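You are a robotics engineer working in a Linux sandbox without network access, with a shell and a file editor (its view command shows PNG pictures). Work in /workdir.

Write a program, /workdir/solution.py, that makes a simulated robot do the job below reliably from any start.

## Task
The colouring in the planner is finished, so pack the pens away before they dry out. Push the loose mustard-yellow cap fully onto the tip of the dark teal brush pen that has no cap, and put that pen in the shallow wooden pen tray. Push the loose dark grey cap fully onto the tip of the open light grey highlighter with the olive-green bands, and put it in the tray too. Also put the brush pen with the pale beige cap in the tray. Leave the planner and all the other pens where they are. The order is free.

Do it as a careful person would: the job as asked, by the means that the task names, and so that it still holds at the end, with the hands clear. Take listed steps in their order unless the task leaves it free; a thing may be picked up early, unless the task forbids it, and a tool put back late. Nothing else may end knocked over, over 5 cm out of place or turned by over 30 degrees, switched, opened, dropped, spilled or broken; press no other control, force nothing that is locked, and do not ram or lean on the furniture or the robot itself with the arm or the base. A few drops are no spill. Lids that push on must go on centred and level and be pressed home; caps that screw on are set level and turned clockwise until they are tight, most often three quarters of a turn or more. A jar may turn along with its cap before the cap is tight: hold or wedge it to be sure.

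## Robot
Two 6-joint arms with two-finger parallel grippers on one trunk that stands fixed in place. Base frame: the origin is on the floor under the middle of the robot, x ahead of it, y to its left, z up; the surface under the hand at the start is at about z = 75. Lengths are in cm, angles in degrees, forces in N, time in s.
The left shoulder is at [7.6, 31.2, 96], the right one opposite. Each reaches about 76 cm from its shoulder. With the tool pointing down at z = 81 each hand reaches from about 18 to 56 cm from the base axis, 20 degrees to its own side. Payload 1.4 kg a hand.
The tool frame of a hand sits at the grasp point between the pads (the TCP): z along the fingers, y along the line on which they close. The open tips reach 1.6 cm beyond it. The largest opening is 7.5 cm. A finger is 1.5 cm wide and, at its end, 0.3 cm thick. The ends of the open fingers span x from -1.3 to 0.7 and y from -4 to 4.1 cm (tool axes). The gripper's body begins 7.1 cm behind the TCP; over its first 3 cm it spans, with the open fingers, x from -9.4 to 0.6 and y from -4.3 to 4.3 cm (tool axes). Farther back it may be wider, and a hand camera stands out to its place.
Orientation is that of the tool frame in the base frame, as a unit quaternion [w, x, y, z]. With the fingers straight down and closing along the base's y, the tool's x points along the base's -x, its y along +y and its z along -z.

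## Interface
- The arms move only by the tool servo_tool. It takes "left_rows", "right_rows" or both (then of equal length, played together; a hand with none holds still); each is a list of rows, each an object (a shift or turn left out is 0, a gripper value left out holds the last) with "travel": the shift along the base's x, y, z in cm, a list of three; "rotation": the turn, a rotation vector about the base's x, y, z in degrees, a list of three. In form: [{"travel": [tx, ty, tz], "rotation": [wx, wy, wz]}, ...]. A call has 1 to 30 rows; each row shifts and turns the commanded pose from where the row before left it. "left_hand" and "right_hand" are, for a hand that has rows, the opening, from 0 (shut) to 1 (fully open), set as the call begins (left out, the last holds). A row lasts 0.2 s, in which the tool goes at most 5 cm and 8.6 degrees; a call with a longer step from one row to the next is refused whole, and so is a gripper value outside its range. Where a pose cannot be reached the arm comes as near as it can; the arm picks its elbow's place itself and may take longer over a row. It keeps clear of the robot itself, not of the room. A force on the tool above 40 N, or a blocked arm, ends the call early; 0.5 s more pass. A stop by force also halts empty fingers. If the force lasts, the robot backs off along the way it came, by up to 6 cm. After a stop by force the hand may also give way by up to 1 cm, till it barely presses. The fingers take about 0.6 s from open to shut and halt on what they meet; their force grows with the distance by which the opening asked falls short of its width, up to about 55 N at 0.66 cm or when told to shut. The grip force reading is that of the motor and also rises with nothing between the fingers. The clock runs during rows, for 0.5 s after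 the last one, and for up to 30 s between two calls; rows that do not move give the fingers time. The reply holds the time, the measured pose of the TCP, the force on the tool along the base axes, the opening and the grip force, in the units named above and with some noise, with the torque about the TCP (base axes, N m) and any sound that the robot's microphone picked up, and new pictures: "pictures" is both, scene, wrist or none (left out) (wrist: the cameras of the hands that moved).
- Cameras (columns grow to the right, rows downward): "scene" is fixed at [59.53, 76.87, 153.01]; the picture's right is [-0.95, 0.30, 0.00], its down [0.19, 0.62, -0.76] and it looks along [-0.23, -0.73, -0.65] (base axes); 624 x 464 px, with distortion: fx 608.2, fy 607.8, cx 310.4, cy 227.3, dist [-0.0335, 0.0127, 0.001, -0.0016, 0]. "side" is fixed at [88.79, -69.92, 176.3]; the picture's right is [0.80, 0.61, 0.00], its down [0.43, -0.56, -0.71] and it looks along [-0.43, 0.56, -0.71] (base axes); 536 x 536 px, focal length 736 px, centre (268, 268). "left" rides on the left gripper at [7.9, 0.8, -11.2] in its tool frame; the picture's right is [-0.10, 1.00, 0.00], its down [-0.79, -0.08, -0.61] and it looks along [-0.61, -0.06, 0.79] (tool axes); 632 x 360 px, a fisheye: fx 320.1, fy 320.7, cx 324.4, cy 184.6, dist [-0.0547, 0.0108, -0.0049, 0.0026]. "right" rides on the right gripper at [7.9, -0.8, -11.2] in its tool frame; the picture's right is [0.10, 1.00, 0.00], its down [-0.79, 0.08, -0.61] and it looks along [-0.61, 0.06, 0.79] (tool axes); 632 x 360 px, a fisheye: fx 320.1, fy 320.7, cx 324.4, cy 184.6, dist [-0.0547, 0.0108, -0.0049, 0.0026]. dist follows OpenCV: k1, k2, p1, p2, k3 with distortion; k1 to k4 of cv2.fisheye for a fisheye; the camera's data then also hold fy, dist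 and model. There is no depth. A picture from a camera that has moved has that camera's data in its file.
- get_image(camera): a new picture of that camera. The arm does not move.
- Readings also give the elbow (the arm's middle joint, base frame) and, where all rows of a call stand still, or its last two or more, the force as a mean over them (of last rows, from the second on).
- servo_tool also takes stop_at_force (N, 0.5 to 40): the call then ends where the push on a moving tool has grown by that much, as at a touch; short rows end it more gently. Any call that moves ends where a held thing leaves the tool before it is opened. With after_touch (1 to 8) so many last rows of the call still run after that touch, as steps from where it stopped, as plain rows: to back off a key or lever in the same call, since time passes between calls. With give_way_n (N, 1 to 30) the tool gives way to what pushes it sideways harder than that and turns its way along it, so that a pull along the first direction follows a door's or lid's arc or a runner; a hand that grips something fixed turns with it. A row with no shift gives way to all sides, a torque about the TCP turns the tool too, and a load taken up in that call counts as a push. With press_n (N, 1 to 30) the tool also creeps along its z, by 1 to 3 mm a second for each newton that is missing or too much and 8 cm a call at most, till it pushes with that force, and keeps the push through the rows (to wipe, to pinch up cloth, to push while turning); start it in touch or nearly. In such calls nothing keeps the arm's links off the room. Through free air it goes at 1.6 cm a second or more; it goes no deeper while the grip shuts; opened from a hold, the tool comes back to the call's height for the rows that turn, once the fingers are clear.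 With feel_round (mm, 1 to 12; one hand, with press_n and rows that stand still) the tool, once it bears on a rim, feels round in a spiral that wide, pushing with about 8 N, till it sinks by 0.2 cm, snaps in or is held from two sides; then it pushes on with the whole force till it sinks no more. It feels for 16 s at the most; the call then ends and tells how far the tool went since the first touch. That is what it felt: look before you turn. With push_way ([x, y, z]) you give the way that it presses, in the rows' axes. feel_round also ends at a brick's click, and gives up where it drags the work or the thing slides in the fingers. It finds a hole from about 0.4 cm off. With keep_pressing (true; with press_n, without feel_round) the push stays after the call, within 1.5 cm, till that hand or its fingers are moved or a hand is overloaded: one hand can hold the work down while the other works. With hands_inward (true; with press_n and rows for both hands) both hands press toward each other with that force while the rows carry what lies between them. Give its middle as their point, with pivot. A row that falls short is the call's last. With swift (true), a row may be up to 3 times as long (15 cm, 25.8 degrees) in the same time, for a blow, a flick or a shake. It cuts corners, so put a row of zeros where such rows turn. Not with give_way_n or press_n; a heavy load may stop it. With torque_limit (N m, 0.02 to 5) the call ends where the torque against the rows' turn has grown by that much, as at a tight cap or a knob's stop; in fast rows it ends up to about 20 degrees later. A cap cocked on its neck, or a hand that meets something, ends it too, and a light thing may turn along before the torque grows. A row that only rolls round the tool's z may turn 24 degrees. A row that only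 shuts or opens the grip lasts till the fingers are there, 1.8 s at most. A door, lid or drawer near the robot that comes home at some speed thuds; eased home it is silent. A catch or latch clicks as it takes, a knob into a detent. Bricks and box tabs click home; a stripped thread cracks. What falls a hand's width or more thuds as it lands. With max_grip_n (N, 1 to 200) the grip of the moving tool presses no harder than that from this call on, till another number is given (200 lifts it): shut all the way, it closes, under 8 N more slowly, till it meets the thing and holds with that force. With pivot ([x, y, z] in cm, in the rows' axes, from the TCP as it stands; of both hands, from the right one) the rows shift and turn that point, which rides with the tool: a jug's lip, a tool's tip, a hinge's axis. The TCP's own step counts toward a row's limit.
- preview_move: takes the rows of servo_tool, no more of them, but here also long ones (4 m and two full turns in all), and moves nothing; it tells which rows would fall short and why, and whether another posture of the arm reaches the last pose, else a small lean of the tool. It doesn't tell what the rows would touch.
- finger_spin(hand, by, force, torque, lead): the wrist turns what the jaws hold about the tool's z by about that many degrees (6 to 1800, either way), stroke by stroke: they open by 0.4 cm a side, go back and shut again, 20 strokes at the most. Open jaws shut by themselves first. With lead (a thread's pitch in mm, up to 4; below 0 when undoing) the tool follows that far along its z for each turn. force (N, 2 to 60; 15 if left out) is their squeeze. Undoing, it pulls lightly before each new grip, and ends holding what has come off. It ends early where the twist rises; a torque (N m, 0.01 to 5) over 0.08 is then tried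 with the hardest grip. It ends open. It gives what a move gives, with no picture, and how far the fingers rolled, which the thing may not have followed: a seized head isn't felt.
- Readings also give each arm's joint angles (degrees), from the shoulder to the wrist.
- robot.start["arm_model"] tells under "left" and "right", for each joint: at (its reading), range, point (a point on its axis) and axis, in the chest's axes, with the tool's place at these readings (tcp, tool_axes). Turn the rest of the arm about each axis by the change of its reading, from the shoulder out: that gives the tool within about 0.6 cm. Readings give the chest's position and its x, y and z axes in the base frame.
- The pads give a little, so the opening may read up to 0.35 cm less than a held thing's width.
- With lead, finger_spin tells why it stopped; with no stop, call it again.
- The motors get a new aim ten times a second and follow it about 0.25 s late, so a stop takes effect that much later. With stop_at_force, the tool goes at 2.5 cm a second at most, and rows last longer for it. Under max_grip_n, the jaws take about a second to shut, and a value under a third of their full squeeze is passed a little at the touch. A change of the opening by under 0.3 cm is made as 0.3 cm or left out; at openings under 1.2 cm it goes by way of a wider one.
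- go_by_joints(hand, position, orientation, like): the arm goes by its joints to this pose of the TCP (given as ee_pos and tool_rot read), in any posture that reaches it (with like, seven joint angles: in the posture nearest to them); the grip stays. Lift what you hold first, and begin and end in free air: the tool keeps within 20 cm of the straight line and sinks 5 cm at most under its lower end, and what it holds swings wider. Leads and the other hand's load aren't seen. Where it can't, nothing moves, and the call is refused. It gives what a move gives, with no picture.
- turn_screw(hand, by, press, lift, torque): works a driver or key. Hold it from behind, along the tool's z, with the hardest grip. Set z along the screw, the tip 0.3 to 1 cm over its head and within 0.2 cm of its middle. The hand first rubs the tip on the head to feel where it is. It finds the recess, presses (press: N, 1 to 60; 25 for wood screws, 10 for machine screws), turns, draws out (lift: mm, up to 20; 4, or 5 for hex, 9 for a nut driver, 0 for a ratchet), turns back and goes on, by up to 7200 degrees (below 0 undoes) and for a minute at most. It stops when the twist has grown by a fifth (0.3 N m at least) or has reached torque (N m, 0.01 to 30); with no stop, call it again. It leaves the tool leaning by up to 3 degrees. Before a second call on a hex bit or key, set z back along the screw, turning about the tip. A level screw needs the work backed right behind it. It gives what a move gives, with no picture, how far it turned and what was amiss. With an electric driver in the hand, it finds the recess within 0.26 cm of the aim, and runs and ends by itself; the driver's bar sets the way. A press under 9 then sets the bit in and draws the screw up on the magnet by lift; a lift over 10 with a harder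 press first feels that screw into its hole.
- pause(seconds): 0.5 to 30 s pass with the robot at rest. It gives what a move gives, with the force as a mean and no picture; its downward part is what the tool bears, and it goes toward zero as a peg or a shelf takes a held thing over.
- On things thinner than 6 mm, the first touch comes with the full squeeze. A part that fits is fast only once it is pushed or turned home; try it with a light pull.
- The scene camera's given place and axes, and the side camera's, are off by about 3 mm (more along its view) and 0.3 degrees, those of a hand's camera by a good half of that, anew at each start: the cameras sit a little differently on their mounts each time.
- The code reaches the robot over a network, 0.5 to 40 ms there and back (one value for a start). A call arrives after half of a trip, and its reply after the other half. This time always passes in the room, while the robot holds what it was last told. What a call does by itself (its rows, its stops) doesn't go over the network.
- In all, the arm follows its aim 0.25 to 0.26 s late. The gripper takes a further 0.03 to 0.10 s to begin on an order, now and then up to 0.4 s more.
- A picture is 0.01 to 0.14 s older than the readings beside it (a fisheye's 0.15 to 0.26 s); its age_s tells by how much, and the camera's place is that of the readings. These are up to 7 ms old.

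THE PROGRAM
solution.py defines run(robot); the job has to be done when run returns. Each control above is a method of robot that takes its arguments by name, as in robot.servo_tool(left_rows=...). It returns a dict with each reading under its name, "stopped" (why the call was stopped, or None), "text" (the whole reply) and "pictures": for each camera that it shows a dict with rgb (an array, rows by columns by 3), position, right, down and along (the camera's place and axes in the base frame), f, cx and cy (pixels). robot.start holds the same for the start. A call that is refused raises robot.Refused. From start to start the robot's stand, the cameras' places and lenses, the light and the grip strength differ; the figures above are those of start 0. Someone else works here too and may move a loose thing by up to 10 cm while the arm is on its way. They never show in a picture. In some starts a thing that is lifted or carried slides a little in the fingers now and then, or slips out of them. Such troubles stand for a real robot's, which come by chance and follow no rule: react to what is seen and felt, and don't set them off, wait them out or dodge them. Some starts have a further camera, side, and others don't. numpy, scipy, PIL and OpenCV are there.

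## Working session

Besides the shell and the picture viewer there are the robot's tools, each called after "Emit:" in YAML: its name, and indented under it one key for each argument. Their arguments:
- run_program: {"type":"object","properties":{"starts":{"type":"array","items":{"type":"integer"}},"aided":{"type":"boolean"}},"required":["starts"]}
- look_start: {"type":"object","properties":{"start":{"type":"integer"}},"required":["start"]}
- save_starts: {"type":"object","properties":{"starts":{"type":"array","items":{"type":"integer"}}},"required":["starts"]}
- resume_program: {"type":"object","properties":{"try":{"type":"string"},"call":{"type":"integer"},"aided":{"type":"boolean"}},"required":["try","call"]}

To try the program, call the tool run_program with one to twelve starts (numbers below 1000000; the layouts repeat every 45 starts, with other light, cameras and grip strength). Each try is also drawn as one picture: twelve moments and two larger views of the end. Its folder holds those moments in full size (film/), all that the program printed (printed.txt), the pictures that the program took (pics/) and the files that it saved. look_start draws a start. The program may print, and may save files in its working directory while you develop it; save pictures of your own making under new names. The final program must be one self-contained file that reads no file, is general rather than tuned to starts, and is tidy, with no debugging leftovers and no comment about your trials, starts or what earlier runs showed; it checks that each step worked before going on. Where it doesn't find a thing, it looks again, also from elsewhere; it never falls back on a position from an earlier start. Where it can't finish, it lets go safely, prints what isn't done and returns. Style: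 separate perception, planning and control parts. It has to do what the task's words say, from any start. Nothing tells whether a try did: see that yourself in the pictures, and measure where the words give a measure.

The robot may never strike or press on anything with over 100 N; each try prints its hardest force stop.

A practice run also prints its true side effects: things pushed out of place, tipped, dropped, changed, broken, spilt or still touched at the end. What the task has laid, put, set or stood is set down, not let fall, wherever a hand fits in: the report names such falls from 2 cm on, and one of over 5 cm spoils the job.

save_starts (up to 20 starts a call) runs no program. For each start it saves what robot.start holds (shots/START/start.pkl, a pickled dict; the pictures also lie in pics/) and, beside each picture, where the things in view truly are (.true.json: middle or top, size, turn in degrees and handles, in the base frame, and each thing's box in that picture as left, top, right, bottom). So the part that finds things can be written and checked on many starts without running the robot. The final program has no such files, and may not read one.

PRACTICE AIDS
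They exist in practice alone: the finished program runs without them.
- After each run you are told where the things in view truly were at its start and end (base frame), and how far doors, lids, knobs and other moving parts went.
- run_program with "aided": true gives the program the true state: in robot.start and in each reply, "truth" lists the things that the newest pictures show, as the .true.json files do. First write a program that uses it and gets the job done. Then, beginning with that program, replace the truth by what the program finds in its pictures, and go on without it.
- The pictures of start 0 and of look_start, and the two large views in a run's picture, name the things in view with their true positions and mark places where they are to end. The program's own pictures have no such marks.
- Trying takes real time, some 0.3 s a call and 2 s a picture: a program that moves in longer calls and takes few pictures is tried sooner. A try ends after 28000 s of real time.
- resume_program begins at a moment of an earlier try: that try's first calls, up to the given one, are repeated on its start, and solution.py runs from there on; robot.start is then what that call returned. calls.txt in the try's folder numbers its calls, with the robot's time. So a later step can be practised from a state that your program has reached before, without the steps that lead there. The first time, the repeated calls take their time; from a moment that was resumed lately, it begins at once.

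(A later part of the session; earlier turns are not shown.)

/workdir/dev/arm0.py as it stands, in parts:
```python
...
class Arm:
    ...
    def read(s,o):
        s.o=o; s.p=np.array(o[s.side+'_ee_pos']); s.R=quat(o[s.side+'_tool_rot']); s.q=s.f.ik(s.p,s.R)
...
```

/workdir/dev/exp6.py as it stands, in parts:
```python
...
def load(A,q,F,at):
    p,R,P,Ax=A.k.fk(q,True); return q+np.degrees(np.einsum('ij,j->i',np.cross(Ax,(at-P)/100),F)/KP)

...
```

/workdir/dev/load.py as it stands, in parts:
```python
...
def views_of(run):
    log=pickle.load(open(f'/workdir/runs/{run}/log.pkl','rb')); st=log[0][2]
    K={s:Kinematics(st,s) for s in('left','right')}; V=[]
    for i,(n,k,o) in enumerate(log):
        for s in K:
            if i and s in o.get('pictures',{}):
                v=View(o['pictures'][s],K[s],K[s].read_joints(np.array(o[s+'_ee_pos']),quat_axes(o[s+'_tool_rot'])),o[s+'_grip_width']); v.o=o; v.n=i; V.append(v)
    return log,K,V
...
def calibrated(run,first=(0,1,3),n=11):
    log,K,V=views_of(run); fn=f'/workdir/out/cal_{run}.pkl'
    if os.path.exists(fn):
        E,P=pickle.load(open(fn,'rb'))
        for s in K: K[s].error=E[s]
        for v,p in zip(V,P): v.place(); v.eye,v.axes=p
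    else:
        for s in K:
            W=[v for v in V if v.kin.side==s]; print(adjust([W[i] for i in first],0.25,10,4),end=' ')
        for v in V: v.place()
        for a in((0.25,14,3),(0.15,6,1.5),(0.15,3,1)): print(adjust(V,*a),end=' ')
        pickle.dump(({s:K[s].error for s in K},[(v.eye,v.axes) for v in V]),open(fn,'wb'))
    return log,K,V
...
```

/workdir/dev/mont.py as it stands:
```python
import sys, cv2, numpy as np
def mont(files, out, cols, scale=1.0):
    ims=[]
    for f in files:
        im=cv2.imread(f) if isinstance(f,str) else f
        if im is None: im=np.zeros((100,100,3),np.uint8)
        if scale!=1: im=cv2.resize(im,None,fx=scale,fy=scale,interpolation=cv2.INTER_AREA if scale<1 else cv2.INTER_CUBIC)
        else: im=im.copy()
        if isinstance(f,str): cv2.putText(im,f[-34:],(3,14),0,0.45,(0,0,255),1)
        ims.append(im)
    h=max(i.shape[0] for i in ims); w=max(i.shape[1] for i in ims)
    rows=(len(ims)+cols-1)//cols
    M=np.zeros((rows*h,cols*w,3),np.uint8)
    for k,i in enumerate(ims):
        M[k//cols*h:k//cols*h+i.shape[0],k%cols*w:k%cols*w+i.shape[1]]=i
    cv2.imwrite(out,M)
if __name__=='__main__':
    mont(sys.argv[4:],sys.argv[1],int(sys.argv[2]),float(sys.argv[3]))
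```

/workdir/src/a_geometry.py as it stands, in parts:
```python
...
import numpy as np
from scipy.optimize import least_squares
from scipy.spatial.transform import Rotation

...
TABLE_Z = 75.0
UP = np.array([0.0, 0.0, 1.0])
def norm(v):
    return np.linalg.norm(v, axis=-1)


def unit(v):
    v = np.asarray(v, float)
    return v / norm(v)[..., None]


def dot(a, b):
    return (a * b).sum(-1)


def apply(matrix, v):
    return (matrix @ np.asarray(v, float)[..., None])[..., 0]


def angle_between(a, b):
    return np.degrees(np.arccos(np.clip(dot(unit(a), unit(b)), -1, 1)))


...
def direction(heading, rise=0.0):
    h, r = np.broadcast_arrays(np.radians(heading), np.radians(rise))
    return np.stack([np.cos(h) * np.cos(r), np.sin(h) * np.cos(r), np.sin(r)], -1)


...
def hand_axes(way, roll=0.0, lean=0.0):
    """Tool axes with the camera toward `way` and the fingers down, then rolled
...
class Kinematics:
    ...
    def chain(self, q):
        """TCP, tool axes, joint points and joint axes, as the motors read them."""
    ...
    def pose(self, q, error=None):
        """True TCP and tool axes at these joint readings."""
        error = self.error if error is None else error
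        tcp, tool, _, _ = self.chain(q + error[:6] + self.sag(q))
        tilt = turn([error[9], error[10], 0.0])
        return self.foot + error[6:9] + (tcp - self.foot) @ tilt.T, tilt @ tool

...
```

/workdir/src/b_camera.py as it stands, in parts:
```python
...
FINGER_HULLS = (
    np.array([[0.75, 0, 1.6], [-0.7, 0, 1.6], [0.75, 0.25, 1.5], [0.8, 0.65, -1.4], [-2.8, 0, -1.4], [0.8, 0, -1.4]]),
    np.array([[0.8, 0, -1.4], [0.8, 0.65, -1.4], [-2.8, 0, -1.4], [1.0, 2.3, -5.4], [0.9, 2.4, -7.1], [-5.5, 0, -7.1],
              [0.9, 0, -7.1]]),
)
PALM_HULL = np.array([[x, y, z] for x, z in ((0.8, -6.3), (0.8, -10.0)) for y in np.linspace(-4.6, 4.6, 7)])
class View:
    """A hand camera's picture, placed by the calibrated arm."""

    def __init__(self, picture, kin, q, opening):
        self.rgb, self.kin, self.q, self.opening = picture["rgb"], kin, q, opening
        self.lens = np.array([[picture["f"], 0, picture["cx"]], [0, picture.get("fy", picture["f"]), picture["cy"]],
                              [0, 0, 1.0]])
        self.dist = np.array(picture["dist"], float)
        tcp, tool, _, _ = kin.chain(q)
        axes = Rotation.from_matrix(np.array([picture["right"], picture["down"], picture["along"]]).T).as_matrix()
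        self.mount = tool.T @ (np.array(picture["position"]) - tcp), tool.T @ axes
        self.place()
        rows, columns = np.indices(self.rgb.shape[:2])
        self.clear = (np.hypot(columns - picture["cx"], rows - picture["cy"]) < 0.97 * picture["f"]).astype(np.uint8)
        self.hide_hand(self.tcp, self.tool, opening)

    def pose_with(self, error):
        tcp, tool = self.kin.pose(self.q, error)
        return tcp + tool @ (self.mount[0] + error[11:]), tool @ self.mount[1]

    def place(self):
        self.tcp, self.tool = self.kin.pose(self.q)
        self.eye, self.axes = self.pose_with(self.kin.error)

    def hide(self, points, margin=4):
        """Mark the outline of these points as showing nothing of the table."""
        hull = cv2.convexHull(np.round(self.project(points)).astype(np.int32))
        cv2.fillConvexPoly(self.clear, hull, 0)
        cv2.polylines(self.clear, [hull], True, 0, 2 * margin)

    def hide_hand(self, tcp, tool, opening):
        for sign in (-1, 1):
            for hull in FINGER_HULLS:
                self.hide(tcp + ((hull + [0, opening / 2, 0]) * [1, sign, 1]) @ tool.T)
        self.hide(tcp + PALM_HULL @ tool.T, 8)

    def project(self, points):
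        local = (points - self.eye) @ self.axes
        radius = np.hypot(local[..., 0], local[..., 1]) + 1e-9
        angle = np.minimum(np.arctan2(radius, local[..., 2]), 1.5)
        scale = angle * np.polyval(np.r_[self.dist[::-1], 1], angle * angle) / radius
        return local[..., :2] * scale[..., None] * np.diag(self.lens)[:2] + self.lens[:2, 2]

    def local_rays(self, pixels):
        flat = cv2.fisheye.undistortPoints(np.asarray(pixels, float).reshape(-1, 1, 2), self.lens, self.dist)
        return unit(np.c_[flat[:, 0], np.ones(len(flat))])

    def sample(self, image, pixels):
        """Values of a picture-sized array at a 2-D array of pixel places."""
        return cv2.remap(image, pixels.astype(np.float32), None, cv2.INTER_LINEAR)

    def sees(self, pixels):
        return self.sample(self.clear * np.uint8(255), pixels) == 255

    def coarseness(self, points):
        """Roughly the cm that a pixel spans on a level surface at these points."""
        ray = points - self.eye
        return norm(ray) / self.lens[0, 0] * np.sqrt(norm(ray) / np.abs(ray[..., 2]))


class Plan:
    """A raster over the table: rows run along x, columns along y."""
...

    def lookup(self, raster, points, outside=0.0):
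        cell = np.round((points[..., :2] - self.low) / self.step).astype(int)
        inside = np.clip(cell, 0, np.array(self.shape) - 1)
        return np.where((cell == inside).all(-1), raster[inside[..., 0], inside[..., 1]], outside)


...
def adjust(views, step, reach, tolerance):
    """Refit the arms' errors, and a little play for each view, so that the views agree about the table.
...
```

```bash
cd /workdir; cat >> src/a_geometry.py <<'E'

    def body(self, q):
        """Centres of the balls (radii: BODY_RADII) that enclose the hand and the outer arm."""
        tcp, tool = self.pose(q)
        _, _, points, axes = self.chain(q + self.error[:6])
        points = points + self.error[6:9]
        hand = tcp[..., None, :] + HAND_BALLS[:, :3] @ np.swapaxes(tool, -1, -2)
        motor = hand[..., -1, :] + 6.0 * self.signs[1] * axes[..., 4, :]
        forearm = [points[..., 3, :] + share * (points[..., 2, :] - points[..., 3, :]) for share in np.linspace(0, 1, 5)]
        return np.concatenate([hand, np.stack([motor] + forearm, -2)], -2)


# Balls round the hand in tool axes (x, y, z, radius): fingers, palm, camera, wrist.
HAND_BALLS = np.array([
    [0.0, 0, 0.7, 0.9], [-0.9, 0, -1.6, 1.9], [-1.7, 0, -4.6, 3.1],
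    [-1.5, 2.5, -8.2, 2.8], [-1.5, -2.5, -8.2, 2.8], [-7.3, 2.5, -8.2, 2.8], [-7.3, -2.5, -8.2, 2.8],
    [9.4, 0, -12.2, 2.4], [4.0, 0, -13.3, 1.6], [-4.4, 0, -12.5, 3.4], [-4.4, 0, -16.6, 3.4]])
FINGER_BALLS = 3
BODY_RADII = np.r_[HAND_BALLS[:, 3], 4.0, 4.8, 4.0, 4.0, 4.0, 5.0]
PLATFORM = np.array([[-10.0, -43.3, 79.8], [16.4, 43.3, 85.9]])


@dataclass(frozen=True)
class Kind:
    """How a pen or cap looks, by the distance back from its front (the tip, the mouth, or a capped pen's cap).

    outline: (from, to, radius at each, +1 where it is bluer than wood, -1 where yellower)
    steps:   (place, radius, sign of the change in blueness going back, whether it is an end)
    colours: (from, to, colour)
    """

    name: str
    length: float
    radius: float
    outline: tuple
    steps: tuple
    colours: tuple

    def under(self, cap, depth, name):
        """This pen with the cap pushed `depth` onto it."""
        shift = cap.length - depth
        outline = [(cap.length - b, cap.length - a, rb, ra, sign) for a, b, ra, rb, sign in cap.outline]
        outline += [(a + shift, b + shift, *rest) for a, b, *rest in self.outline if a > depth]
        steps = [(cap.length - s, r, -sign, end) for s, r, sign, end in cap.steps if s > 0]
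        steps += [(s + shift, *rest) for s, *rest in self.steps if s > depth + 0.4]
        colours = [(a + shift, b + shift, colour) for a, b, colour in self.colours if a > depth]
        colours += [(cap.length - b, cap.length - a, colour) for a, b, colour in cap.colours if a > 0]
        return Kind(name, self.length + shift, self.radius, tuple(outline), tuple(steps), tuple(colours))


BRUSH_PEN = Kind(
    "open brush pen", 17.9, 0.5,
    ((1.15, 2.2, 0.23, 0.41, 1), (2.3, 3.7, 0.42, 0.42, 1), (3.95, 14.4, 0.5, 0.5, 1), (14.5, 17.6, 0.5, 0.42, 1)),
    ((0.95, 0.2, 1, False), (17.9, 0.42, -1, True)),
    ((7.0, 11.0, "teal"), (15.0, 17.4, "teal"), (1.9, 3.6, "teal"), (-1.6, -0.4, "wood"), (-0.2, 0.5, "warm"),
     (18.6, 19.0, "warm")))
MUSTARD_CAP = Kind(
    "mustard cap", 4.8, 0.61,
    ((0.2, 1.5, 0.65, 0.65, 1), (1.95, 4.55, 0.65, 0.63, -1)),
    ((0.0, 0.62, 1, True), (1.7, 0.62, -1, False), (4.8, 0.6, 1, True)),
    ((0.45, 1.25, "teal"), (2.3, 4.3, "mustard"), (-1.5, -0.7, "warm"), (5.5, 6.0, "warm")))
BEIGE_CAP = Kind(
    "beige cap", 4.8, 0.61, MUSTARD_CAP.outline[:1], MUSTARD_CAP.steps[:2], ((0.45, 1.25, "teal"), (2.4, 4.2, "beige")))
HIGHLIGHTER = Kind(
    "open highlighter", 12.4, 0.55,
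    ((0.75, 1.55, 0.3, 0.43, 1), (1.65, 2.3, 0.45, 0.45, 1), (5.3, 11.9, 0.55, 0.55, 1)),
    ((0.5, 0.25, 1, False), (2.7, 0.55, -1, False), (3.22, 0.55, 1, False), (3.63, 0.55, -1, False),
     (4.15, 0.55, 1, False), (4.56, 0.55, -1, False), (5.08, 0.55, 1, False), (12.4, 0.3, -1, True)),
    ((5.5, 11.8, "light"), (2.8, 5.0, "banded"), (1.1, 2.3, "light"), (-1.3, -0.4, "warm"), (13.1, 13.6, "warm")))
GREY_CAP = Kind(
    "grey cap", 3.6, 0.55,
    ((0.2, 3.4, 0.55, 0.55, 1),),
    ((0.0, 0.55, 1, True), (3.6, 0.5, -1, True)),
    ((0.5, 3.2, "dark"), (-1.6, -0.9, "warm"), (4.5, 5.2, "warm")))


@dataclass(frozen=True)
class Pair:
    """An open pen and its cap, how deep the tip goes in, and how far behind their fronts they are held."""

    pen: Kind
    cap: Kind
    depth: float
    pen_grip: float
    cap_grip: float
    name: str

    @property
    def capped(self):
        return self.pen.under(self.cap, self.depth, self.name)


PAIRS = (Pair(HIGHLIGHTER, GREY_CAP, 2.4, 5.0, 2.75, "capped highlighter"),
         Pair(BRUSH_PEN, MUSTARD_CAP, 3.8, 5.2, 4.0, "capped brush pen"))
BEIGE_PEN = BRUSH_PEN.under(BEIGE_CAP, 3.8, "beige-capped pen")


@dataclass
class Rod:
    """A pen or cap in place: its front, and the way that the front points.  Both may be arrays of places."""

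    kind: Kind
    front: np.ndarray
    way: np.ndarray

    def at(self, back):
        return self.front - np.asarray(back, float)[..., None] * self.way

    def along(self, back):
        return self.front[..., None, :] - np.asarray(back, float)[:, None] * self.way[..., None, :]

    def spine(self, count=7):
        return self.along(np.linspace(0, self.kind.length, count))

    @property
    def middle(self):
        return self.at(self.kind.length / 2)

    @property
    def standing(self):
        return np.all(self.way[..., 2] < -0.9)

    def in_hand(self, tcp, tool):
        return Rod(self.kind, (self.front - tcp) @ tool, self.way @ tool)

    def carried(self, tcp, tool):
        return Rod(self.kind, tcp + apply(tool, self.front), apply(tool, self.way))


@dataclass
class Tray:
    """The pen tray: its middle on the table and the heading along which pens lie in it."""

    middle: np.ndarray
    heading: float

    INNER = np.array([9.9, 12.0])
    WALL = 0.5
    FLOOR_Z = TABLE_Z + 0.5
    RIM_Z = TABLE_Z + 1.6

    @property
    def axes(self):
        return direction([self.heading, self.heading + 90])

    def local(self, points):
        return (points[..., :2] - self.middle) @ self.axes[:, :2].T

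    def point(self, along, across, z):
        return np.r_[self.middle, z] + np.stack(np.broadcast_arrays(along, across), -1) @ self.axes

    def inside(self, points):
        """How far within the walls the points are; below 0 outside."""
        return (self.INNER - np.abs(self.local(points))).min(-1)
E
python3 - <<'E'
s=open('/workdir/src/b_camera.py').read()
s=s.replace('''    def hide(self, points, margin=4):''','''    def hide(self, points, margin=6):''')
s=s.replace('''    def hide_hand(self, tcp, tool, opening):
        for sign in (-1, 1):
            for hull in FINGER_HULLS:
                self.hide(tcp + ((hull + [0, opening / 2, 0]) * [1, sign, 1]) @ tool.T)
        self.hide(tcp + PALM_HULL @ tool.T, 8)
''','''    def hide_fingers(self, tcp, tool, opening):
        for sign in (-1, 1):
            for hull in FINGER_HULLS:
                self.hide(tcp + ((hull + [0, opening / 2, 0]) * [1, sign, 1]) @ tool.T)

    def hide_balls(self, centres, radii):
        ring = direction(np.arange(0, 360, 30))
        for centre, radius in zip(centres, radii):
            if angle_between(centre - self.eye, self.axes[:, 2]) < 75:
                self.hide(centre + radius * ring @ hand_axes(centre - self.eye)[:, [1, 2, 0]].T, 1)
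''')
s=s.replace('''        self.hide_hand(self.tcp, self.tool, opening)
''','''        self.hide_fingers(self.tcp, self.tool, opening)
        self.hide(self.tcp + PALM_HULL @ self.tool.T, 8)

        level = np.log(cv2.GaussianBlur(self.rgb.astype(np.float32), (0, 0), 0.7) + 12)
        tints = np.dstack([level[..., 2] - level[..., 0], level[..., 1] - level[..., 0], level[..., 1]])
        shown = tints[self.clear > 0]
        self.tints = tints - np.median(shown[shown[:, 0] < np.percentile(shown[:, 0], 15) + 0.2], 0)
''')
s=s.replace('''    """A hand camera's picture, placed by the calibrated arm."""''','''    """A hand camera's picture, placed by the calibrated arm.  `tints` holds each pixel's blueness, greenness
    and lightness as logarithms relative to the table's wood; `clear` marks the pixels that show no robot."""''')
s=s.replace('''    def local_rays(self, pixels):
        flat = cv2.fisheye.undistortPoints(np.asarray(pixels, float).reshape(-1, 1, 2), self.lens, self.dist)
        return unit(np.c_[flat[:, 0], np.ones(len(flat))])

''','')
s=s.replace('''        """Values of a picture-sized array at a 2-D array of pixel places."""
        return cv2.remap(image, pixels.astype(np.float32), None, cv2.INTER_LINEAR)
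''','''        """Values of a picture-sized array at any array of pixel places."""
        count = pixels.size // 2
        places = np.resize(pixels.astype(np.float32), (count // 1024 + 1, 1024, 2))
        values = cv2.remap(image, places, None, cv2.INTER_LINEAR)
        return values.reshape((-1,) + image.shape[2:])[:count].reshape(pixels.shape[:-1] + image.shape[2:])
''')
s=s.replace('''        self.eye, self.axes = self.pose_with(self.kin.error)
''','''        self.eye, self.axes = self.pose_with(self.kin.error)
''')
s+='''

def calibrate(views):
    """Find both arms' errors from views of the table; each arm's first three must be alike in attitude."""
    kins = list(dict.fromkeys(view.kin for view in views))
    for kin in kins:
        adjust([view for view in views if view.kin is kin][:3], 0.25, 10, 4)
    for view in views:
        view.place()
    adjust(views, 0.25, 14, 3)
    drift = np.mean([view.tcp - view.kin.chain(view.q)[0] for view in views], 0) * [1, 1, 0]
    for view in views:
        view.eye = view.eye - drift
    adjust(views, 0.15, 6, 1.5)
    agreed = adjust(views, 0.15, 3, 1)
    drift = np.mean([view.tcp - view.kin.chain(view.q)[0] for view in views], 0) * [1, 1, 0]
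    for kin in kins:
        kin.error[6:9] -= drift
    for view in views:
        view.tcp, view.eye = view.tcp - drift, view.eye - drift
    return agreed
'''
s=s.replace('''    drift = np.mean([view.tcp - view.kin.chain(view.q)[0] for view in views], 0) * [1, 1, 0]
    for view in views:
        view.eye = view.eye - drift
    adjust(views, 0.15, 6, 1.5)''','''    adjust(views, 0.15, 6, 1.5)''')
open('/workdir/src/b_camera.py','w').write(s)
s=open('/workdir/src/a_geometry.py').read()
s=s.replace('from scipy.optimize import least_squares\n','from scipy import ndimage\n')
open('/workdir/src/a_geometry.py','w').write(s)
E
cat > src/c_things.py <<'E'


# ======================================================================
# Perception: pens, caps and the tray
# ======================================================================


def ramp(value, off, on):
    return np.clip((value - off) / (on - off), 0, 1)


def shade(tints, colour):
    """How well tints fit a named colour, from 0 to 1."""
    blue, green, light = np.moveaxis(tints, -1, 0)
    if colour == "warm":
        return ramp(blue, 0.6, 0.38)
    if colour == "wood":
        return ramp(blue, 0.42, 0.3) * ramp(blue, -0.42, -0.28) * ramp(green - 0.25 * blue, -0.14, -0.07)
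    if colour == "teal":
        return ramp(blue, 0.4, 0.65) * ramp(green, 0.22, 0.34) * ramp(light, 0.05, -0.12)
    if colour == "light":
        return ramp(blue, 0.4, 0.6) * ramp(green, 0.42, 0.34) * ramp(light, -0.6, -0.35) * ramp(light, 0.42, 0.3)
    if colour == "banded":
        return ramp(blue, 0.7, 0.45) * ramp(green, 0.08, 0.14) * ramp(light, -0.6, -0.35)
    if colour == "dark":
        return ramp(blue, 0.2, 0.4) * ramp(green - 0.35 * blue, 0.13, 0.07) * ramp(light, 0.0, -0.2)
    if colour == "mustard":
        return ramp(blue, -0.1, -0.3)
    return ramp(blue, 0.16, 0.28) * ramp(blue, 0.62, 0.5) * ramp(green, -0.05, 0.02) * ramp(light, -0.35, -0.1)


def blend(views, points):
    """The views' tints at these points, the sharpest views counting most, and whether any view shows them."""
    total, weights = np.zeros(points.shape), np.full(points.shape[:-1], 1e-9)
    for view in views:
        pixels, coarse = view.project(points), view.coarseness(points)
        weight = view.sees(pixels) * (coarse < 0.35) / (coarse + 0.05) ** 4
        total += view.sample(view.tints, pixels) * weight[..., None]
        weights += weight
    return total / weights[..., None], weights > 1e-6


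def likeness(rod, tints_at, least=0.0):
    """How well each of an array of places shows the rod's colours, with bare flanks.
    `tints_at` gives tints and visibility at points."""
    kind, score = rod.kind, np.ones(len(rod.front))
    flanks = [(0.2 * kind.length, 0.9 * kind.length, "warm", side * (kind.radius + 0.6)) for side in (-1, 1)]
    for first, last, colour, offset in [part + (0.0,) for part in kind.colours] + flanks:
        alive = np.flatnonzero(score > least)
        if not len(alive):
            break
        points = Rod(kind, rod.front[alive], rod.way[alive]).along(np.linspace(first, last, 7))
        across = unit(np.cross(rod.way[alive], UP))[:, None]
        fits = []
        for shift in (-0.42, 0.0, 0.42) if colour == "mustard" else (offset,):
            tints, seen = tints_at(points + shift * across)
            fits.append(np.where(seen, shade(tints, colour), 0.7 if colour in ("warm", "wood") else 0.0))
        score[alive] *= np.minimum(np.max(fits, 0).mean(1) / (0.4 if colour == "banded" else 0.85), 1)
    return score


def best_apart(rods, scores, least, count=4):
    """The best few of an array of places, no two of them alike."""
    chosen, scores = [], scores.copy()
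    while len(chosen) < count and len(scores) and scores.max() > least:
        near = (norm(rods.front - rods.front[scores.argmax()]) < 1.5) & (rods.way @ rods.way[scores.argmax()] > 0.9)
        top = near & (scores > 0.9 * scores.max())
        chosen.append(Rod(rods.kind, rods.front[top].mean(0), unit(rods.way[top].mean(0))))
        scores[near] = 0
    return chosen


class TableMap:
    """What a set of views shows at the height of a lying pen."""

    def __init__(self, views, height=TABLE_Z + 0.6):
        self.views, self.plan, self.height = views, Plan(0.2), height
        self.tints, self.seen = blend(views, self.plan.points(height))

    def tints_at(self, points):
        return self.plan.lookup(self.tints, points), self.plan.lookup(self.seen, points)

    def lying(self, kind):
        """Rough places at which a thing of this kind may lie."""
        first, last, colour = kind.colours[0]
        seeds = self.plan.points(self.height)[(shade(self.tints, colour) > 0.6) & self.seen]
        seeds = seeds[::len(seeds) // 6000 + 1]
        ways = direction(np.arange(0, 360, 2 if kind.length > 10 else 6))
        fronts = seeds[:, None] + ways * (first + last) / 2
        rods = Rod(kind, fronts.reshape(-1, 3), np.tile(ways, (len(seeds), 1)))
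        likely = shade(self.tints_at(rods.at(first))[0], colour) * shade(self.tints_at(rods.at(last))[0], colour) > 0.1
        rods = Rod(kind, rods.front[likely], rods.way[likely])
        return best_apart(rods, likeness(rods, self.tints_at, 0.2), 0.2)

    def standing(self, kind):
        """Rough places at which a cap of this kind may stand on its mouth."""
        tops = self.plan.points(self.height + kind.length - 0.8)
        tints, seen = blend(self.views, tops)
        fronts = tops[(shade(tints, kind.colours[0][2]) > 0.4) & seen] - (kind.length - 0.2) * UP
        rods = Rod(kind, fronts, np.tile(-UP, (len(fronts), 1)))
        return best_apart(rods, upright_likeness(rods, self.views), 0.2)


def upright_likeness(rod, views):
    """How well each of an array of places shows a standing cap, with bare table on both its sides."""
    total, weights = np.zeros(len(rod.front)), np.full(len(rod.front), 1e-9)
    points = rod.along(np.linspace(0.5, rod.kind.length - 0.1, 5))
    for view in views if len(points) else ():
        across = unit(np.cross(points - view.eye, UP)) * (rod.kind.radius + 0.75)
        pixels = view.project(np.stack([points, points + across, points - across]))
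        tints = view.sample(view.tints, pixels)
        weight = view.sees(pixels).all((0, 2)) / (view.coarseness(rod.front) + 0.05) ** 2
        total += weight * shade(tints[0], rod.kind.colours[0][2]).mean(1) * shade(tints[1:], "warm").mean(2).prod(0)
        weights += weight
    return total / weights


SCAN_STEP = 0.025


def scan(view, centres, ways, reach):
    """The steps of blueness that the view shows along lines through the centres; NaN where it shows none."""
    offsets = np.arange(-reach - 0.4, reach + 0.41, SCAN_STEP)
    pixels = view.project(centres[:, None] + offsets[:, None] * ways[:, None])
    blur = np.clip(0.6 / np.median(norm(np.diff(pixels, axis=1))), 2.0, 5.0)
    blue = view.sample(np.ascontiguousarray(view.tints[..., 0]), pixels)
    steps = 3.5 * blur * ndimage.gaussian_filter1d(blue, blur, axis=1, order=1)
    return offsets, np.where(ndimage.minimum_filter1d(view.sees(pixels), 9, axis=1), steps, np.nan)


def centre_of_step(offsets, steps, near):
    weights = np.maximum(np.nan_to_num(steps), 0) ** 2 * (np.abs(offsets - near[:, None]) < 0.17) + 1e-12
    return (weights * offsets).sum(1) / weights.sum(1)


def outline_cues(rod, view, reach, start):
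    """Where the view shows the rod's middle line: (place on the rod, normal, offset along it) for each
    station at which both edges show, and the number of stations in view."""
    stations = np.array([(s, np.interp(s, (a, b), (ra, rb)), sign) for a, b, ra, rb, sign in rod.kind.outline
                         for s in np.arange(a, b + 0.01, 0.2) if s >= start])
    back, radius, sign = stations.T
    centres = rod.at(back)
    normals = unit(np.cross(centres - view.eye, rod.way))
    offsets, lead = scan(view, centres - radius[:, None] * normals, normals, reach)
    _, trail = scan(view, centres + radius[:, None] * normals, normals, reach)
    lead, trail = lead * sign[:, None], -trail * sign[:, None]
    shown = ~np.isnan(lead + trail)[:, len(offsets) // 2] & (angle_between(centres - view.eye, rod.way) % 168 > 12)
    both = np.nan_to_num(np.minimum(ndimage.maximum_filter1d(np.nan_to_num(lead), 5, axis=1),
                                    ndimage.maximum_filter1d(np.nan_to_num(trail), 5, axis=1)))
    both *= np.abs(offsets) <= reach
    near = offsets[both.argmax(1)]
    found = (centre_of_step(offsets, lead, near) + centre_of_step(offsets, trail, near)) / 2
    good = shown & (both.max(1) > 0.16)
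    return back[good], normals[good], found[good], shown.sum()


def step_cues(rod, view, reach, start):
    """Where the view shows the rod's ends and colour borders, in the form that outline_cues gives."""
    back, radius, sign, end = np.array([step for step in rod.kind.steps if step[0] >= start], float).T
    sight = unit(rod.at(back) - view.eye)
    sideways = unit(np.cross(sight, rod.way))
    facing = unit(np.cross(sideways, rod.way))
    facing *= -np.sign(dot(facing, sight))[:, None]
    face_shows = (end > 0) & ((sight @ rod.way < 0) == (back < 1))
    points = rod.at(back) + facing * np.where(face_shows, -radius, radius)[:, None]
    normals = unit(rod.way - sight * (sight @ rod.way)[:, None])
    slant = normals @ rod.way
    steps = 0
    for share in (-0.35, 0.0, 0.35):
        offsets, line = scan(view, points + share * radius[:, None] * sideways, normals, reach)
        steps = steps - line * sign[:, None] / 3
    shifts = offsets[np.abs(offsets) <= reach]
    together = sum(np.interp(shifts * k, offsets, np.clip(np.nan_to_num(line), -0.3, 0.8)) for k, line in zip(slant, steps))
    near = shifts[np.argmax(together - 0.1 * (shifts / reach) ** 2)] * slant
    found = centre_of_step(offsets, steps, near)
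    strength = np.array([np.interp(at, offsets, line) for at, line in zip(found, steps)])
    good = np.nan_to_num(strength) > 0.2
    return back[good], normals[good], found[good]


@dataclass
class Fit:
    """A rod as the views show it: the share of its visible outline that was found, that outline's length
    in each view, and the number of ends and borders that fix it lengthwise."""

    rod: Rod
    support: float
    lengths: np.ndarray
    anchors: int

    @property
    def good(self):
        return self.support > 0.5 and self.lengths.max() > 0.9 and self.anchors > 0


def fit_rod(rod, views, pivot, across, spread, reach=0.8, start=0.0):
    """Refine a rod's place.  `spread` is the doubt about the given one at `pivot` (back from the front):
    lengthwise, along `across` and square to both in cm, then of its direction those two ways in degrees."""
    across = unit(across - rod.way * (across @ rod.way))
    frame = np.array([rod.way, across, np.cross(rod.way, across)])
    spread = np.r_[spread[:3], np.radians(spread[3:])]
    origin, state = rod.at(pivot), np.zeros(5)
    for sideways, lengthwise in ((reach, 1.6 * reach), (0.6 * reach, 1.6 * reach), (0.25, 0.4), (0.2, 0.25)):
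        cues, shown = [], 0
        for number, view in enumerate(views):
            *line, count = outline_cues(rod, view, sideways, start)
            shown += count
            for found, mark, error in ((line, number, 2.0), (step_cues(rod, view, lengthwise, start), -1, 1.0)):
                error *= 0.012 + 0.2 * norm(origin - view.eye) / view.lens[0, 0]
                cues += [(back, *normal, offset, error, mark) for back, normal, offset in zip(*found)]
        if not cues:
            return Fit(rod, 0.0, np.zeros(len(views)), 0)
        cues = np.array(cues)
        normals, (offsets, errors, marks) = cues[:, 1:4] @ frame.T, cues[:, 4:].T
        slope = np.c_[normals, normals[:, 1:] * (pivot - cues[:, :1])]
        wanted = offsets + slope @ state
        for tolerance in sideways * np.array([2, 1, 0.5, 0.25, 0.2]):
            trust = 1 / errors**2 / (1 + ((wanted - slope @ state) / max(tolerance, 0.07)) ** 2) ** 2
            state = np.linalg.solve((slope.T * trust) @ slope + np.diag(spread**-2), (slope.T * trust) @ wanted)
        way = unit(np.r_[1, state[3:]] @ frame)
        rod = Rod(rod.kind, origin + state[:3] @ frame + pivot * way, way)
    agree = np.abs(wanted - slope @ state) < np.where(marks < 0, 0.25, 0.08 + errors)
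    lengths = 0.2 * np.array([(agree & (marks == number)).sum() for number in range(len(views))])
    return Fit(rod, min((agree & (marks >= 0)).sum() / max(shown, 1), 1.0), lengths, int((agree & (marks < 0)).sum()))


def fit_resting(rod, views, level=True, reach=0.8):
    """Refine a rod at rest.  Unless it is known to be `level`, its height and slope are found too."""
    if rod.standing:
        return fit_rod(rod, views, 0.0, direction(0), (0.05, 1, 1, 0.3, 0.3), reach)
    height, slope = (0.03, 0.1) if level else (0.7, 4)
    return fit_rod(rod, views, rod.kind.length / 2, np.cross(rod.way, UP), (1.5, 1, height, 8, slope), reach)


def find_rim(views, guess, reach, swing):
    """The tray near a guess, by the light stripe of its rim, and how plainly its second faintest side shows."""
    step, best = 0.1, (-np.inf, guess, 0.0)
    half = np.round((Tray.INNER + Tray.WALL / 2) / step).astype(int)
    span = int(reach / step)
    along, across = np.meshgrid(*[np.arange(-n - span - 8, n + span + 9) * step for n in half], indexing="ij")
    for heading in guess.heading + swing:
        frame = Tray(guess.middle, heading)
        points = frame.point(along, across, Tray.RIM_Z)
        ridges, weights = np.zeros((2,) + along.shape), np.zeros(along.shape)
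        for view in views:
            pixels = view.project(points)
            tints = view.sample(view.tints, pixels)
            light = tints[..., 2]
            weight = ndimage.minimum_filter(view.sees(pixels), 11) / (view.coarseness(points) + 0.1) ** 2
            for axis in (0, 1):
                top, side = ndimage.uniform_filter1d(light, 4, axis, origin=0), ndimage.uniform_filter1d(light, 3, axis)
                top = (top + np.roll(top, -1, axis)) / 2
                rises = np.clip([top - np.roll(side, shift, axis) for shift in (-4, 4)], -0.2, 0.35)
                ridges[axis] += weight * rises.mean(0) * shade(tints, "warm")
            weights += weight
        sums, counts = [], []
        for axis in (0, 1):
            for store, raster in ((sums, ridges[axis] / (weights + 1e-9)), (counts, (weights > 0) * 1.0)):
                line = ndimage.uniform_filter1d(raster, 2 * half[1 - axis] - 9, 1 - axis)
                for sign in (-1, 1):
                    i, j = half + 8 + sign * half * np.eye(2, dtype=int)[axis]
                    store.append(line[i:i + 2 * span + 1, j:j + 2 * span + 1])
        score = np.sum(sums, 0)
        cell = np.unravel_index(score.argmax(), score.shape)
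        if score[cell] > best[0]:
            plain = np.sort([s[cell] / max(c[cell], 0.15) for s, c in zip(sums, counts)])[1]
            best = score[cell], Tray(frame.point(*((np.array(cell) - span) * step), 0)[:2], heading), plain
    return best[1:]


def find_tray(table):
    """The tray, found from the row of teal pens in it, or None."""
    teal = shade(table.tints, "teal") * table.seen
    cell = np.unravel_index(ndimage.gaussian_filter(teal, 4 / table.plan.step).argmax(), teal.shape)
    middle = table.plan.xy[cell]
    gx, gy = np.gradient(ndimage.gaussian_filter(teal, 1)) * (norm(table.plan.xy - middle) < 6)
    heading = np.degrees(np.arctan2(-2 * (gx * gy).sum(), (gy**2 - gx**2).sum())) / 2
    point = np.r_[middle, Tray.RIM_Z]
    views = sorted(table.views, key=lambda view: view.coarseness(point) + 1 - view.sees(view.project(point)))[:4]
    tray, _ = find_rim(views, Tray(middle, heading), 8.0, np.arange(-3, 3.1, 1.5))
    tray, plain = find_rim(views, tray, 0.6, np.arange(-1.5, 1.6, 0.5))
    return tray if plain > 0.06 else None
E
python3 - <<'E'
s=open('/workdir/src/b_camera.py').read()
s=s.replace('''    def lookup(self, raster, points, outside=0.0):
        cell = np.round((points[..., :2] - self.low) / self.step).astype(int)
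        inside = np.clip(cell, 0, np.array(self.shape) - 1)
        return np.where((cell == inside).all(-1), raster[inside[..., 0], inside[..., 1]], outside)
''','''    def lookup(self, raster, points):
        cell = np.clip(np.round((points[..., :2] - self.low) / self.step).astype(int), 0, np.array(self.shape) - 1)
        return raster[cell[..., 0], cell[..., 1]]
''')
open('/workdir/src/b_camera.py','w').write(s)
s=open('/workdir/dev/load.py').read()
i=s.index("        for s in K:\n            W="); j=s.index("        pickle.dump(({s")
s=s[:i]+"        W=[v for i,v in enumerate(V) if i%11!=2]+[V[2],V[13]]; print(calibrate(W))\n"+s[j:]
s+='''
def draw_rod(im,v,rod,col=(0,0,255),k=1):
    for a,b,ra,rb,sg in rod.kind.outline:
        s=np.linspace(a,b,6); C=rod.at(s); n=unit(np.cross(C-v.eye,rod.way)); r=np.linspace(ra,rb,6)[:,None]
        for g in(-1,1): cv2.polylines(im,[((v.project(C+g*r*n)+.5)*k*16-8).astype(np.int32)],False,col,1,cv2.LINE_AA,4)
    for s,r,sg,e in rod.kind.steps:
        H=hand_axes(rod.way+1e-6); ring=rod.at(s)+r*direction(np.arange(0,360,20))@H[:,[1,2,0]].T
        cv2.polylines(im,[((v.project(ring)+.5)*k*16-8).astype(np.int32)],True,(255,0,255),1,cv2.LINE_AA,4)
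def draw_tray(im,v,tray,k=1):
    for h in(Tray.INNER,Tray.INNER+.5):
        c=np.array([[1,1],[1,-1],[-1,-1],[-1,1],[1,1]])*h; p=np.concatenate([np.linspace(a,b,20) for a,b in zip(c,c[1:])])
        cv2.polylines(im,[((v.project(tray.point(p[:,0],p[:,1],Tray.RIM_Z))+.5)*k*16-8).astype(np.int32)],False,(255,0,0),1,cv2.LINE_AA,4)
'''
open('/workdir/dev/load.py','w').write(s)
E
rm out/cal_*; cat > dev/t16.py <<'E'
exec(open('dev/load.py').read())
for run,sh in(('010_start0',(0,0)),('010_start5',(-5,-5)),('010_start6',(-10,0)),('010_start7',(-5,0))):
    log,K,V=calibrated(run); V=[v for i,v in enumerate(V) if i%11 in(0,1,2,3,4,5,8)]
    t=time.time(); T=TableMap(V); print(run,'map',round(time.time()-t,1))
    t=time.time(); tray=find_tray(T); print('tray',tray.middle-sh,round(tray.heading,2),find_rim(V,tray,.3,np.zeros(1))[1],round(time.time()-t,1))
    print([(lambda r:(*(r[0].middle-tray.middle).round(1).tolist(),float(round(r[0].heading-tray.heading,1)),float(round(r[1],2))))(find_rim([v],tray,1,np.arange(-1,1.1,.5))) for v in V[:7]])
    for kind in(BRUSH_PEN,MUSTARD_CAP,BEIGE_PEN,HIGHLIGHTER,GREY_CAP,PAIRS[0].capped,PAIRS[1].capped):
        t=time.time(); C=T.lying(kind)+(TableMap(V,75.8).standing(kind) if kind is GREY_CAP else []); dt=time.time()-t
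        for r in C:
            f=fit_resting(r,V,False); R=Rod(kind,f.rod.front[None],f.rod.way[None])
            lk=upright_likeness(R,V) if r.standing else likeness(R,lambda p:blend(V,p))
            print(f'  {kind.name:20s}',f.rod.middle-np.r_[sh,0],f.rod.way,round(f.support,2),f.lengths.sum().round(1),f.anchors,lk,round(dt,1))
E
python3 dev/t16.py
```

```text
1694
010_start0 map 0.3
tray [37.8  0.2] 0.02 0.19745846590862803 0.9
[(0.0, 0.1, -0.5, 0.11), (0.1, 0.1, -0.5, 0.19), (0.0, 0.1, -0.5, 0.13), (0.0, 0.0, 0.0, 0.19), (-0.9, 0.2, -0.5, 0.0), (0.1, 0.1, 0.0, 0.0), (0.0, 0.0, 0.0, 0.0)]
  open brush pen       [35.27  8.78 76.07] [-1.    0.01 -0.01] 0.74 98.4 8 [1.] 0.5
  open brush pen       [35.33 10.84 76.08] [-1.    0.   -0.01] 0.77 101.0 10 [1.] 0.5
  open brush pen       [36.36 10.86 76.1 ] [ 1.   -0.    0.01] 0.67 88.0 8 [0.24] 0.5
  open brush pen       [52.93 21.17 75.55] [-1.  0. -0.] 0.91 129.0 12 [1.] 0.5
  mustard cap          [42.63 28.25 75.59] [ 1.    0.01 -0.02] 0.94 35.4 25 [1.] 0.5
  mustard cap          [42.63 28.28 75.57] [ 1.    0.07 -0.07] 0.87 33.0 25 [1.] 0.5
  mustard cap          [42.63 28.25 75.6 ] [ 1.   -0.01 -0.  ] 0.94 35.6 25 [1.] 0.5
  beige-capped pen     [63.12 15.83 75.61] [ 0.91 -0.41  0.  ] 0.93 87.6 8 [1.] 0.8
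  beige-capped pen     [57.33 18.43 75.59] [ 0.91 -0.41  0.01] 0.57 67.0 0 [0.] 0.8
  beige-capped pen     [63.12 15.84 75.61] [ 0.91 -0.41  0.  ] 0.93 87.6 8 [1.] 0.8
  beige-capped pen     [59.18 17.6  75.61] [ 0.91 -0.41 -0.  ] 0.7 77.2 5 [0.] 0.8
  open highlighter     [ 38.54 -22.86  75.59] [-1.    0.01 -0.  ] 1.0 76.8 58 [1.] 1.2
  open highlighter     [ 39.08 -22.83  75.6 ] [ 1.   -0.01 -0.  ] 0.91 69.4 18 [0.] 1.2
  open highlighter     [ 39.08 -22.83  75.6 ] [ 1.   -0.01 -0.  ] 0.91 69.4 18 [0.] 1.2
  open highlighter     [ 66.63 -31.26  75.58] [-0.43 -0.9  -0.01] 1.0 49.2 6 [0.] 1.2
  grey cap             [ 12.02 -46.31  75.6 ] [0.1  0.99 0.  ] 0.0 0.0 0 [0.96] 2.2
  grey cap             [ 12.01 -45.83  75.6 ] [-0.06 -1.    0.  ] 0.0 0.0 0 [0.95] 2.2
  grey cap             [ 12.04 -44.36  75.6 ] [0.18 0.98 0.  ] 0.0 0.0 0 [0.99] 2.2
  grey cap             [ 12.06 -42.4   75.6 ] [0.17 0.99 0.  ] 0.0 0.0 0 [1.] 2.2
  grey cap             [21.26 -0.94 77.  ] [ 0.  0. -1.] 0.0 0.0 1 [0.41] 2.2
  grey cap             [12.48 21.49 77.  ] [ 0.  0. -1.] 0.0 0.0 0 [0.91] 2.2
  grey cap             [12.26 18.5  77.  ] [ 0.  0. -1.] 0.0 0.0 0 [0.88] 2.2
  grey cap             [12.42 15.72 77.  ] [ 0.  0. -1.] 0.0 0.0 0 [0.89] 2.2
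  capped highlighter   [ 37.93 -22.86  75.59] [-1.    0.01 -0.  ] 0.86 76.4 42 [0.] 1.3
  capped highlighter   [ 20.59 -48.76  75.6 ] [-0.07  1.    0.  ] 0.0 0.0 0 [0.45] 1.3
  capped highlighter   [ 66.34 -31.8   75.58] [-0.44 -0.9  -0.01] 1.0 57.2 6 [0.] 1.3
  capped highlighter   [ 39.7  -22.83  75.61] [ 1. -0.  0.] 0.77 69.8 9 [0.] 1.3
1813
010_start5 map 0.3
tray [38.2  0.5] -0.04 0.21841968157810915 0.8
[(-0.0, 0.1, 0.5, 0.14), (-0.1, 0.1, 0.5, 0.07), (-0.1, 0.2, 0.0, 0.0), (-0.1, -0.0, 0.5, 0.2), (-0.1, 0.2, 0.0, 0.0), (0.6, 0.3, -0.5, 0.0), (-0.1, -0.1, 0.0, 0.0)]
  open brush pen       [35.47 -1.25 76.11] [-1.   -0.   -0.01] 0.94 103.2 10 [1.] 0.6
  open brush pen       [35.43  9.01 76.12] [-1.   -0.   -0.01] 0.91 105.6 9 [1.] 0.6
  open brush pen       [35.47 11.05 76.13] [-1.   -0.01 -0.01] 0.94 106.4 11 [1.] 0.6
  open brush pen       [36.47 11.08 76.1 ] [1.   0.01 0.01] 0.83 94.8 11 [0.25] 0.6
  mustard cap          [42.63 28.53 75.59] [1.   0.01 0.01] 0.9 34.2 27 [1.] 0.4
  mustard cap          [42.63 28.53 75.6 ] [ 1.   -0.    0.02] 0.9 34.0 27 [1.] 0.4
  mustard cap          [42.62 28.54 75.59] [ 1.    0.03 -0.  ] 0.9 34.2 27 [1.] 0.4
  mustard cap          [28.15  9.21 75.77] [ 0.99 -0.13  0.1 ] 0.21 3.0 4 [0.] 0.4
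  beige-capped pen     [63.11 16.39 75.58] [ 0.92 -0.4  -0.  ] 0.95 61.2 8 [1.] 0.7
  beige-capped pen     [57.88 18.65 75.59] [ 0.92 -0.4   0.01] 0.62 52.2 0 [0.] 0.7
  beige-capped pen     [38.18  0.82 76.15] [1.   0.   0.01] 0.95 99.6 11 [0.] 0.7
  beige-capped pen     [38.05 11.09 76.1 ] [1.   0.   0.01] 0.86 91.6 12 [0.] 0.7
  open highlighter     [ 39.04 -22.56  75.63] [-1. -0.  0.] 1.0 65.2 48 [1.] 0.4
  open highlighter     [ 39.54 -22.53  75.62] [1. 0. 0.] 0.92 58.8 14 [0.] 0.4
  open highlighter     [ 20.29 -41.46  75.41] [ 0.44  0.9  -0.01] 0.0 0.0 1 [0.08] 0.4
  open highlighter     [ 19.83 -43.54  75.6 ] [0.42 0.91 0.  ] 0.0 0.0 0 [0.2] 0.4
  grey cap             [ 17.25 -37.15  75.6 ] [-0.24  0.97  0.  ] 0.0 0.0 0 [0.99] 2.4
  grey cap             [ 17.31 -37.22  75.6 ] [ 0.2  -0.98  0.  ] 0.0 0.0 0 [0.99] 2.4
  grey cap             [ 17.37 -36.68  75.6 ] [0.32 0.95 0.  ] 0.0 0.0 0 [0.97] 2.4
  grey cap             [ 17.22 -36.47  75.6 ] [-0.35 -0.93  0.  ] 0.0 0.0 0 [1.] 2.4
  grey cap             [17.63 27.15 77.  ] [ 0.  0. -1.] 0.0 0.0 0 [0.92] 2.4
  grey cap             [17.36 21.23 77.  ] [ 0.  0. -1.] 0.0 0.0 0 [0.91] 2.4
  grey cap             [17.21 16.06 77.  ] [ 0.  0. -1.] 0.0 0.0 0 [0.89] 2.4
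  grey cap             [17.1  29.24 77.  ] [ 0.  0. -1.] 0.0 0.0 0 [0.83] 2.4
  capped highlighter   [62.48 16.63 75.62] [-0.92  0.4  -0.  ] 1.0 40.0 4 [0.] 0.6
  capped highlighter   [ 38.43 -22.55  75.62] [-1. -0. -0.] 0.9 64.6 37 [0.43] 0.6
  capped highlighter   [ 19.26 -43.2   75.4 ] [-0.46 -0.89  0.01] 0.0 0.0 2 [0.4] 0.6
  capped highlighter   [19.84 53.8  75.6 ] [ 0.33 -0.94  0.  ] 0.0 0.0 0 [0.07] 0.6
  capped brush pen     [34.95  9.01 76.11] [-1.   -0.   -0.01] 0.85 101.2 13 [0.23] 0.7
1789
010_start6 map 0.3
tray [38.09  0.2 ] -0.64 0.2303667336614595 1.0
[(0.1, 0.1, 0.0, 0.16), (0.1, 0.1, 0.0, 0.08), (0.1, -1.0, 0.0, 0.0), (0.0, 0.0, 0.0, 0.18), (0.0, 0.1, 0.0, 0.2), (0.0, 0.2, -0.5, 0.0), (-0.0, -0.1, 0.5, 0.21)]
  open brush pen       [35.59  2.58 76.13] [-1.    0.   -0.01] 0.85 76.4 7 [0.99] 0.6
  open brush pen       [35.6  10.82 76.14] [-1.    0.01 -0.01] 0.82 66.0 8 [0.45] 0.6
  open brush pen       [53.36 21.09 75.55] [-1.    0.01  0.  ] 0.95 141.2 10 [1.] 0.6
  open brush pen       [54.37 21.09 75.54] [ 1.   -0.01 -0.  ] 0.94 139.6 14 [1.] 0.6
  mustard cap          [42.96 28.18 75.57] [ 1.   -0.    0.02] 0.99 28.4 21 [1.] 0.5
  mustard cap          [42.97 28.18 75.58] [ 1.   -0.02  0.03] 0.99 28.2 21 [1.] 0.5
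  mustard cap          [42.96 28.18 75.58] [1.   0.01 0.01] 0.99 28.6 21 [1.] 0.5
  beige-capped pen     [63.39 15.76 75.58] [ 0.91 -0.41  0.  ] 0.96 120.8 9 [1.] 0.6
  beige-capped pen     [57.93 18.23 75.56] [ 0.91 -0.41  0.01] 0.68 90.2 0 [0.] 0.6
  beige-capped pen     [63.39 15.77 75.58] [ 0.91 -0.41  0.  ] 0.96 120.6 9 [1.] 0.6
  beige-capped pen     [38.16  4.63 76.09] [ 1.   -0.    0.01] 0.91 75.8 4 [0.] 0.6
  open highlighter     [ 38.79 -22.87  75.61] [-1.    0.01 -0.  ] 1.0 61.6 41 [1.] 0.3
  open highlighter     [ 39.28 -22.84  75.62] [ 1.   -0.01  0.  ] 0.89 51.4 15 [0.] 0.3
  grey cap             [ 22.08 -48.11  75.6 ] [0.18 0.98 0.  ] 0.0 0.0 0 [1.] 1.8
  grey cap             [ 22.08 -48.21  75.6 ] [-0.15 -0.99  0.  ] 0.0 0.0 0 [1.] 1.8
  grey cap             [ 22.16 -46.94  75.6 ] [-0.31 -0.95  0.  ] 0.0 0.0 0 [1.] 1.8
  grey cap             [ 22.22 -46.7   75.6 ] [0.2  0.98 0.  ] 0.0 0.0 0 [1.] 1.8
  grey cap             [ 22.6  -19.18  77.  ] [ 0.  0. -1.] 0.0 0.0 0 [0.9] 1.8
  grey cap             [ 22.6  -16.39  77.  ] [ 0.  0. -1.] 0.0 0.0 0 [0.75] 1.8
  grey cap             [22.72 21.45 77.  ] [ 0.  0. -1.] 0.0 0.0 0 [0.84] 1.8
  grey cap             [ 22.66 -35.41  77.  ] [ 0.  0. -1.] 0.0 0.0 0 [0.82] 1.8
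  capped highlighter   [ 38.19 -22.86  75.62] [-1.    0.01 -0.  ] 0.86 61.4 30 [0.] 0.4
  capped highlighter   [ 39.93 -22.83  75.63] [ 1.   -0.01  0.  ] 0.73 52.6 6 [0.] 0.4
  capped highlighter   [62.55 16.15 75.59] [ 0.91 -0.41  0.  ] 1.0 81.8 6 [0.] 0.4
1905
010_start7 map 0.4
tray [37.97 -0.2 ] 0.05 0.2422316770410144 1.2
[(0.1, 0.1, -0.5, 0.15), (0.1, 0.1, -0.5, 0.13), (0.1, 0.1, -0.5, 0.0), (0.0, 0.0, 0.0, 0.18), (0.0, 0.2, -0.5, 0.25), (0.0, 0.2, -0.5, 0.0), (0.0, 0.0, -0.5, 0.0)]
  open brush pen       [35.4   8.37 76.11] [-1.    0.   -0.01] 0.81 86.2 10 [0.98] 0.7
  open brush pen       [35.45 10.42 76.13] [-1.    0.   -0.01] 0.88 91.2 9 [0.39] 0.7
  open brush pen       [36.47 10.44 76.13] [1.   0.   0.01] 0.79 82.2 9 [0.] 0.7
  open brush pen       [53.04 20.83 75.57] [-1.  0.  0.] 0.94 136.6 14 [1.] 0.7
  mustard cap          [42.68 27.87 75.6 ] [1.   0.01 0.01] 0.99 33.2 24 [1.] 0.5
  mustard cap          [42.68 27.87 75.59] [ 1.    0.04 -0.04] 0.99 33.2 24 [1.] 0.5
  mustard cap          [42.68 27.86 75.61] [ 1.   -0.01  0.02] 0.99 33.2 24 [1.] 0.5
  mustard cap          [27.74  4.7  75.7 ] [ 0.93 -0.37 -0.01] 0.12 1.6 3 [0.32] 0.5
  beige-capped pen     [63.22 15.55 75.64] [ 0.91 -0.41  0.01] 0.94 89.2 11 [1.] 0.7
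  beige-capped pen     [59.32 17.28 75.62] [ 0.91 -0.41 -0.  ] 0.7 79.8 4 [0.] 0.7
  beige-capped pen     [63.22 15.55 75.64] [ 0.91 -0.41  0.01] 0.94 89.2 10 [1.] 0.7
  beige-capped pen     [56.89 18.36 75.6 ] [ 0.91 -0.4   0.01] 0.56 69.0 0 [0.] 0.7
  open highlighter     [ 39.29 -23.25  75.6 ] [ 1. -0.  0.] 0.92 57.4 15 [0.] 0.6
  open highlighter     [ 38.77 -23.27  75.61] [-1.  0. -0.] 1.0 67.0 47 [1.] 0.6
  open highlighter     [ 19.88 -47.24  75.6 ] [-0.35 -0.94  0.  ] 0.0 0.0 0 [0.03] 0.6
  open highlighter     [ 65.66 -34.49  75.49] [0.44 0.9  0.01] 1.0 54.2 4 [0.] 0.6
  grey cap             [ 17.14 -40.3   75.6 ] [-0.09  1.    0.  ] 0.0 0.0 0 [0.98] 2.0
  grey cap             [ 17.15 -40.3   75.6 ] [ 0.02 -1.    0.  ] 0.0 0.0 0 [0.95] 2.0
  grey cap             [ 17.15 -39.49  75.6 ] [0.32 0.95 0.  ] 0.0 0.0 0 [1.] 2.0
  grey cap             [ 17.09 -39.3   75.6 ] [-0.35 -0.94  0.  ] 0.0 0.0 0 [1.] 2.0
  grey cap             [17.29 21.64 77.  ] [ 0.  0. -1.] 0.0 0.0 0 [0.95] 2.0
  grey cap             [17.48 19.3  77.  ] [ 0.  0. -1.] 0.0 0.0 0 [0.89] 2.0
  grey cap             [ 17.25 -36.72  77.  ] [ 0.  0. -1.] 0.0 0.0 0 [0.87] 2.0
  grey cap             [ 17.4  -21.18  77.  ] [ 0.  0. -1.] 0.0 0.0 0 [0.86] 2.0
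  capped highlighter   [ 38.17 -23.27  75.6 ] [-1.  0. -0.] 0.87 66.6 36 [0.] 0.8
  capped highlighter   [19.84 48.83 75.6 ] [ 0.34 -0.94  0.  ] 0.0 0.0 0 [0.11] 0.8
  capped highlighter   [ 19.75 -46.04  75.49] [-0.36 -0.93  0.01] 0.0 0.0 1 [0.17] 0.8
  capped highlighter   [ 19.62 -40.99  75.6 ] [-0.33  0.94  0.  ] 0.0 0.0 0 [0.33] 0.8
  capped brush pen     [34.93  8.38 76.09] [-1.    0.   -0.01] 0.73 80.4 13 [0.1] 0.5
  capped brush pen     [35.07  6.3  76.1 ] [-1.    0.   -0.01] 0.8 89.8 12 [0.04] 0.5
```

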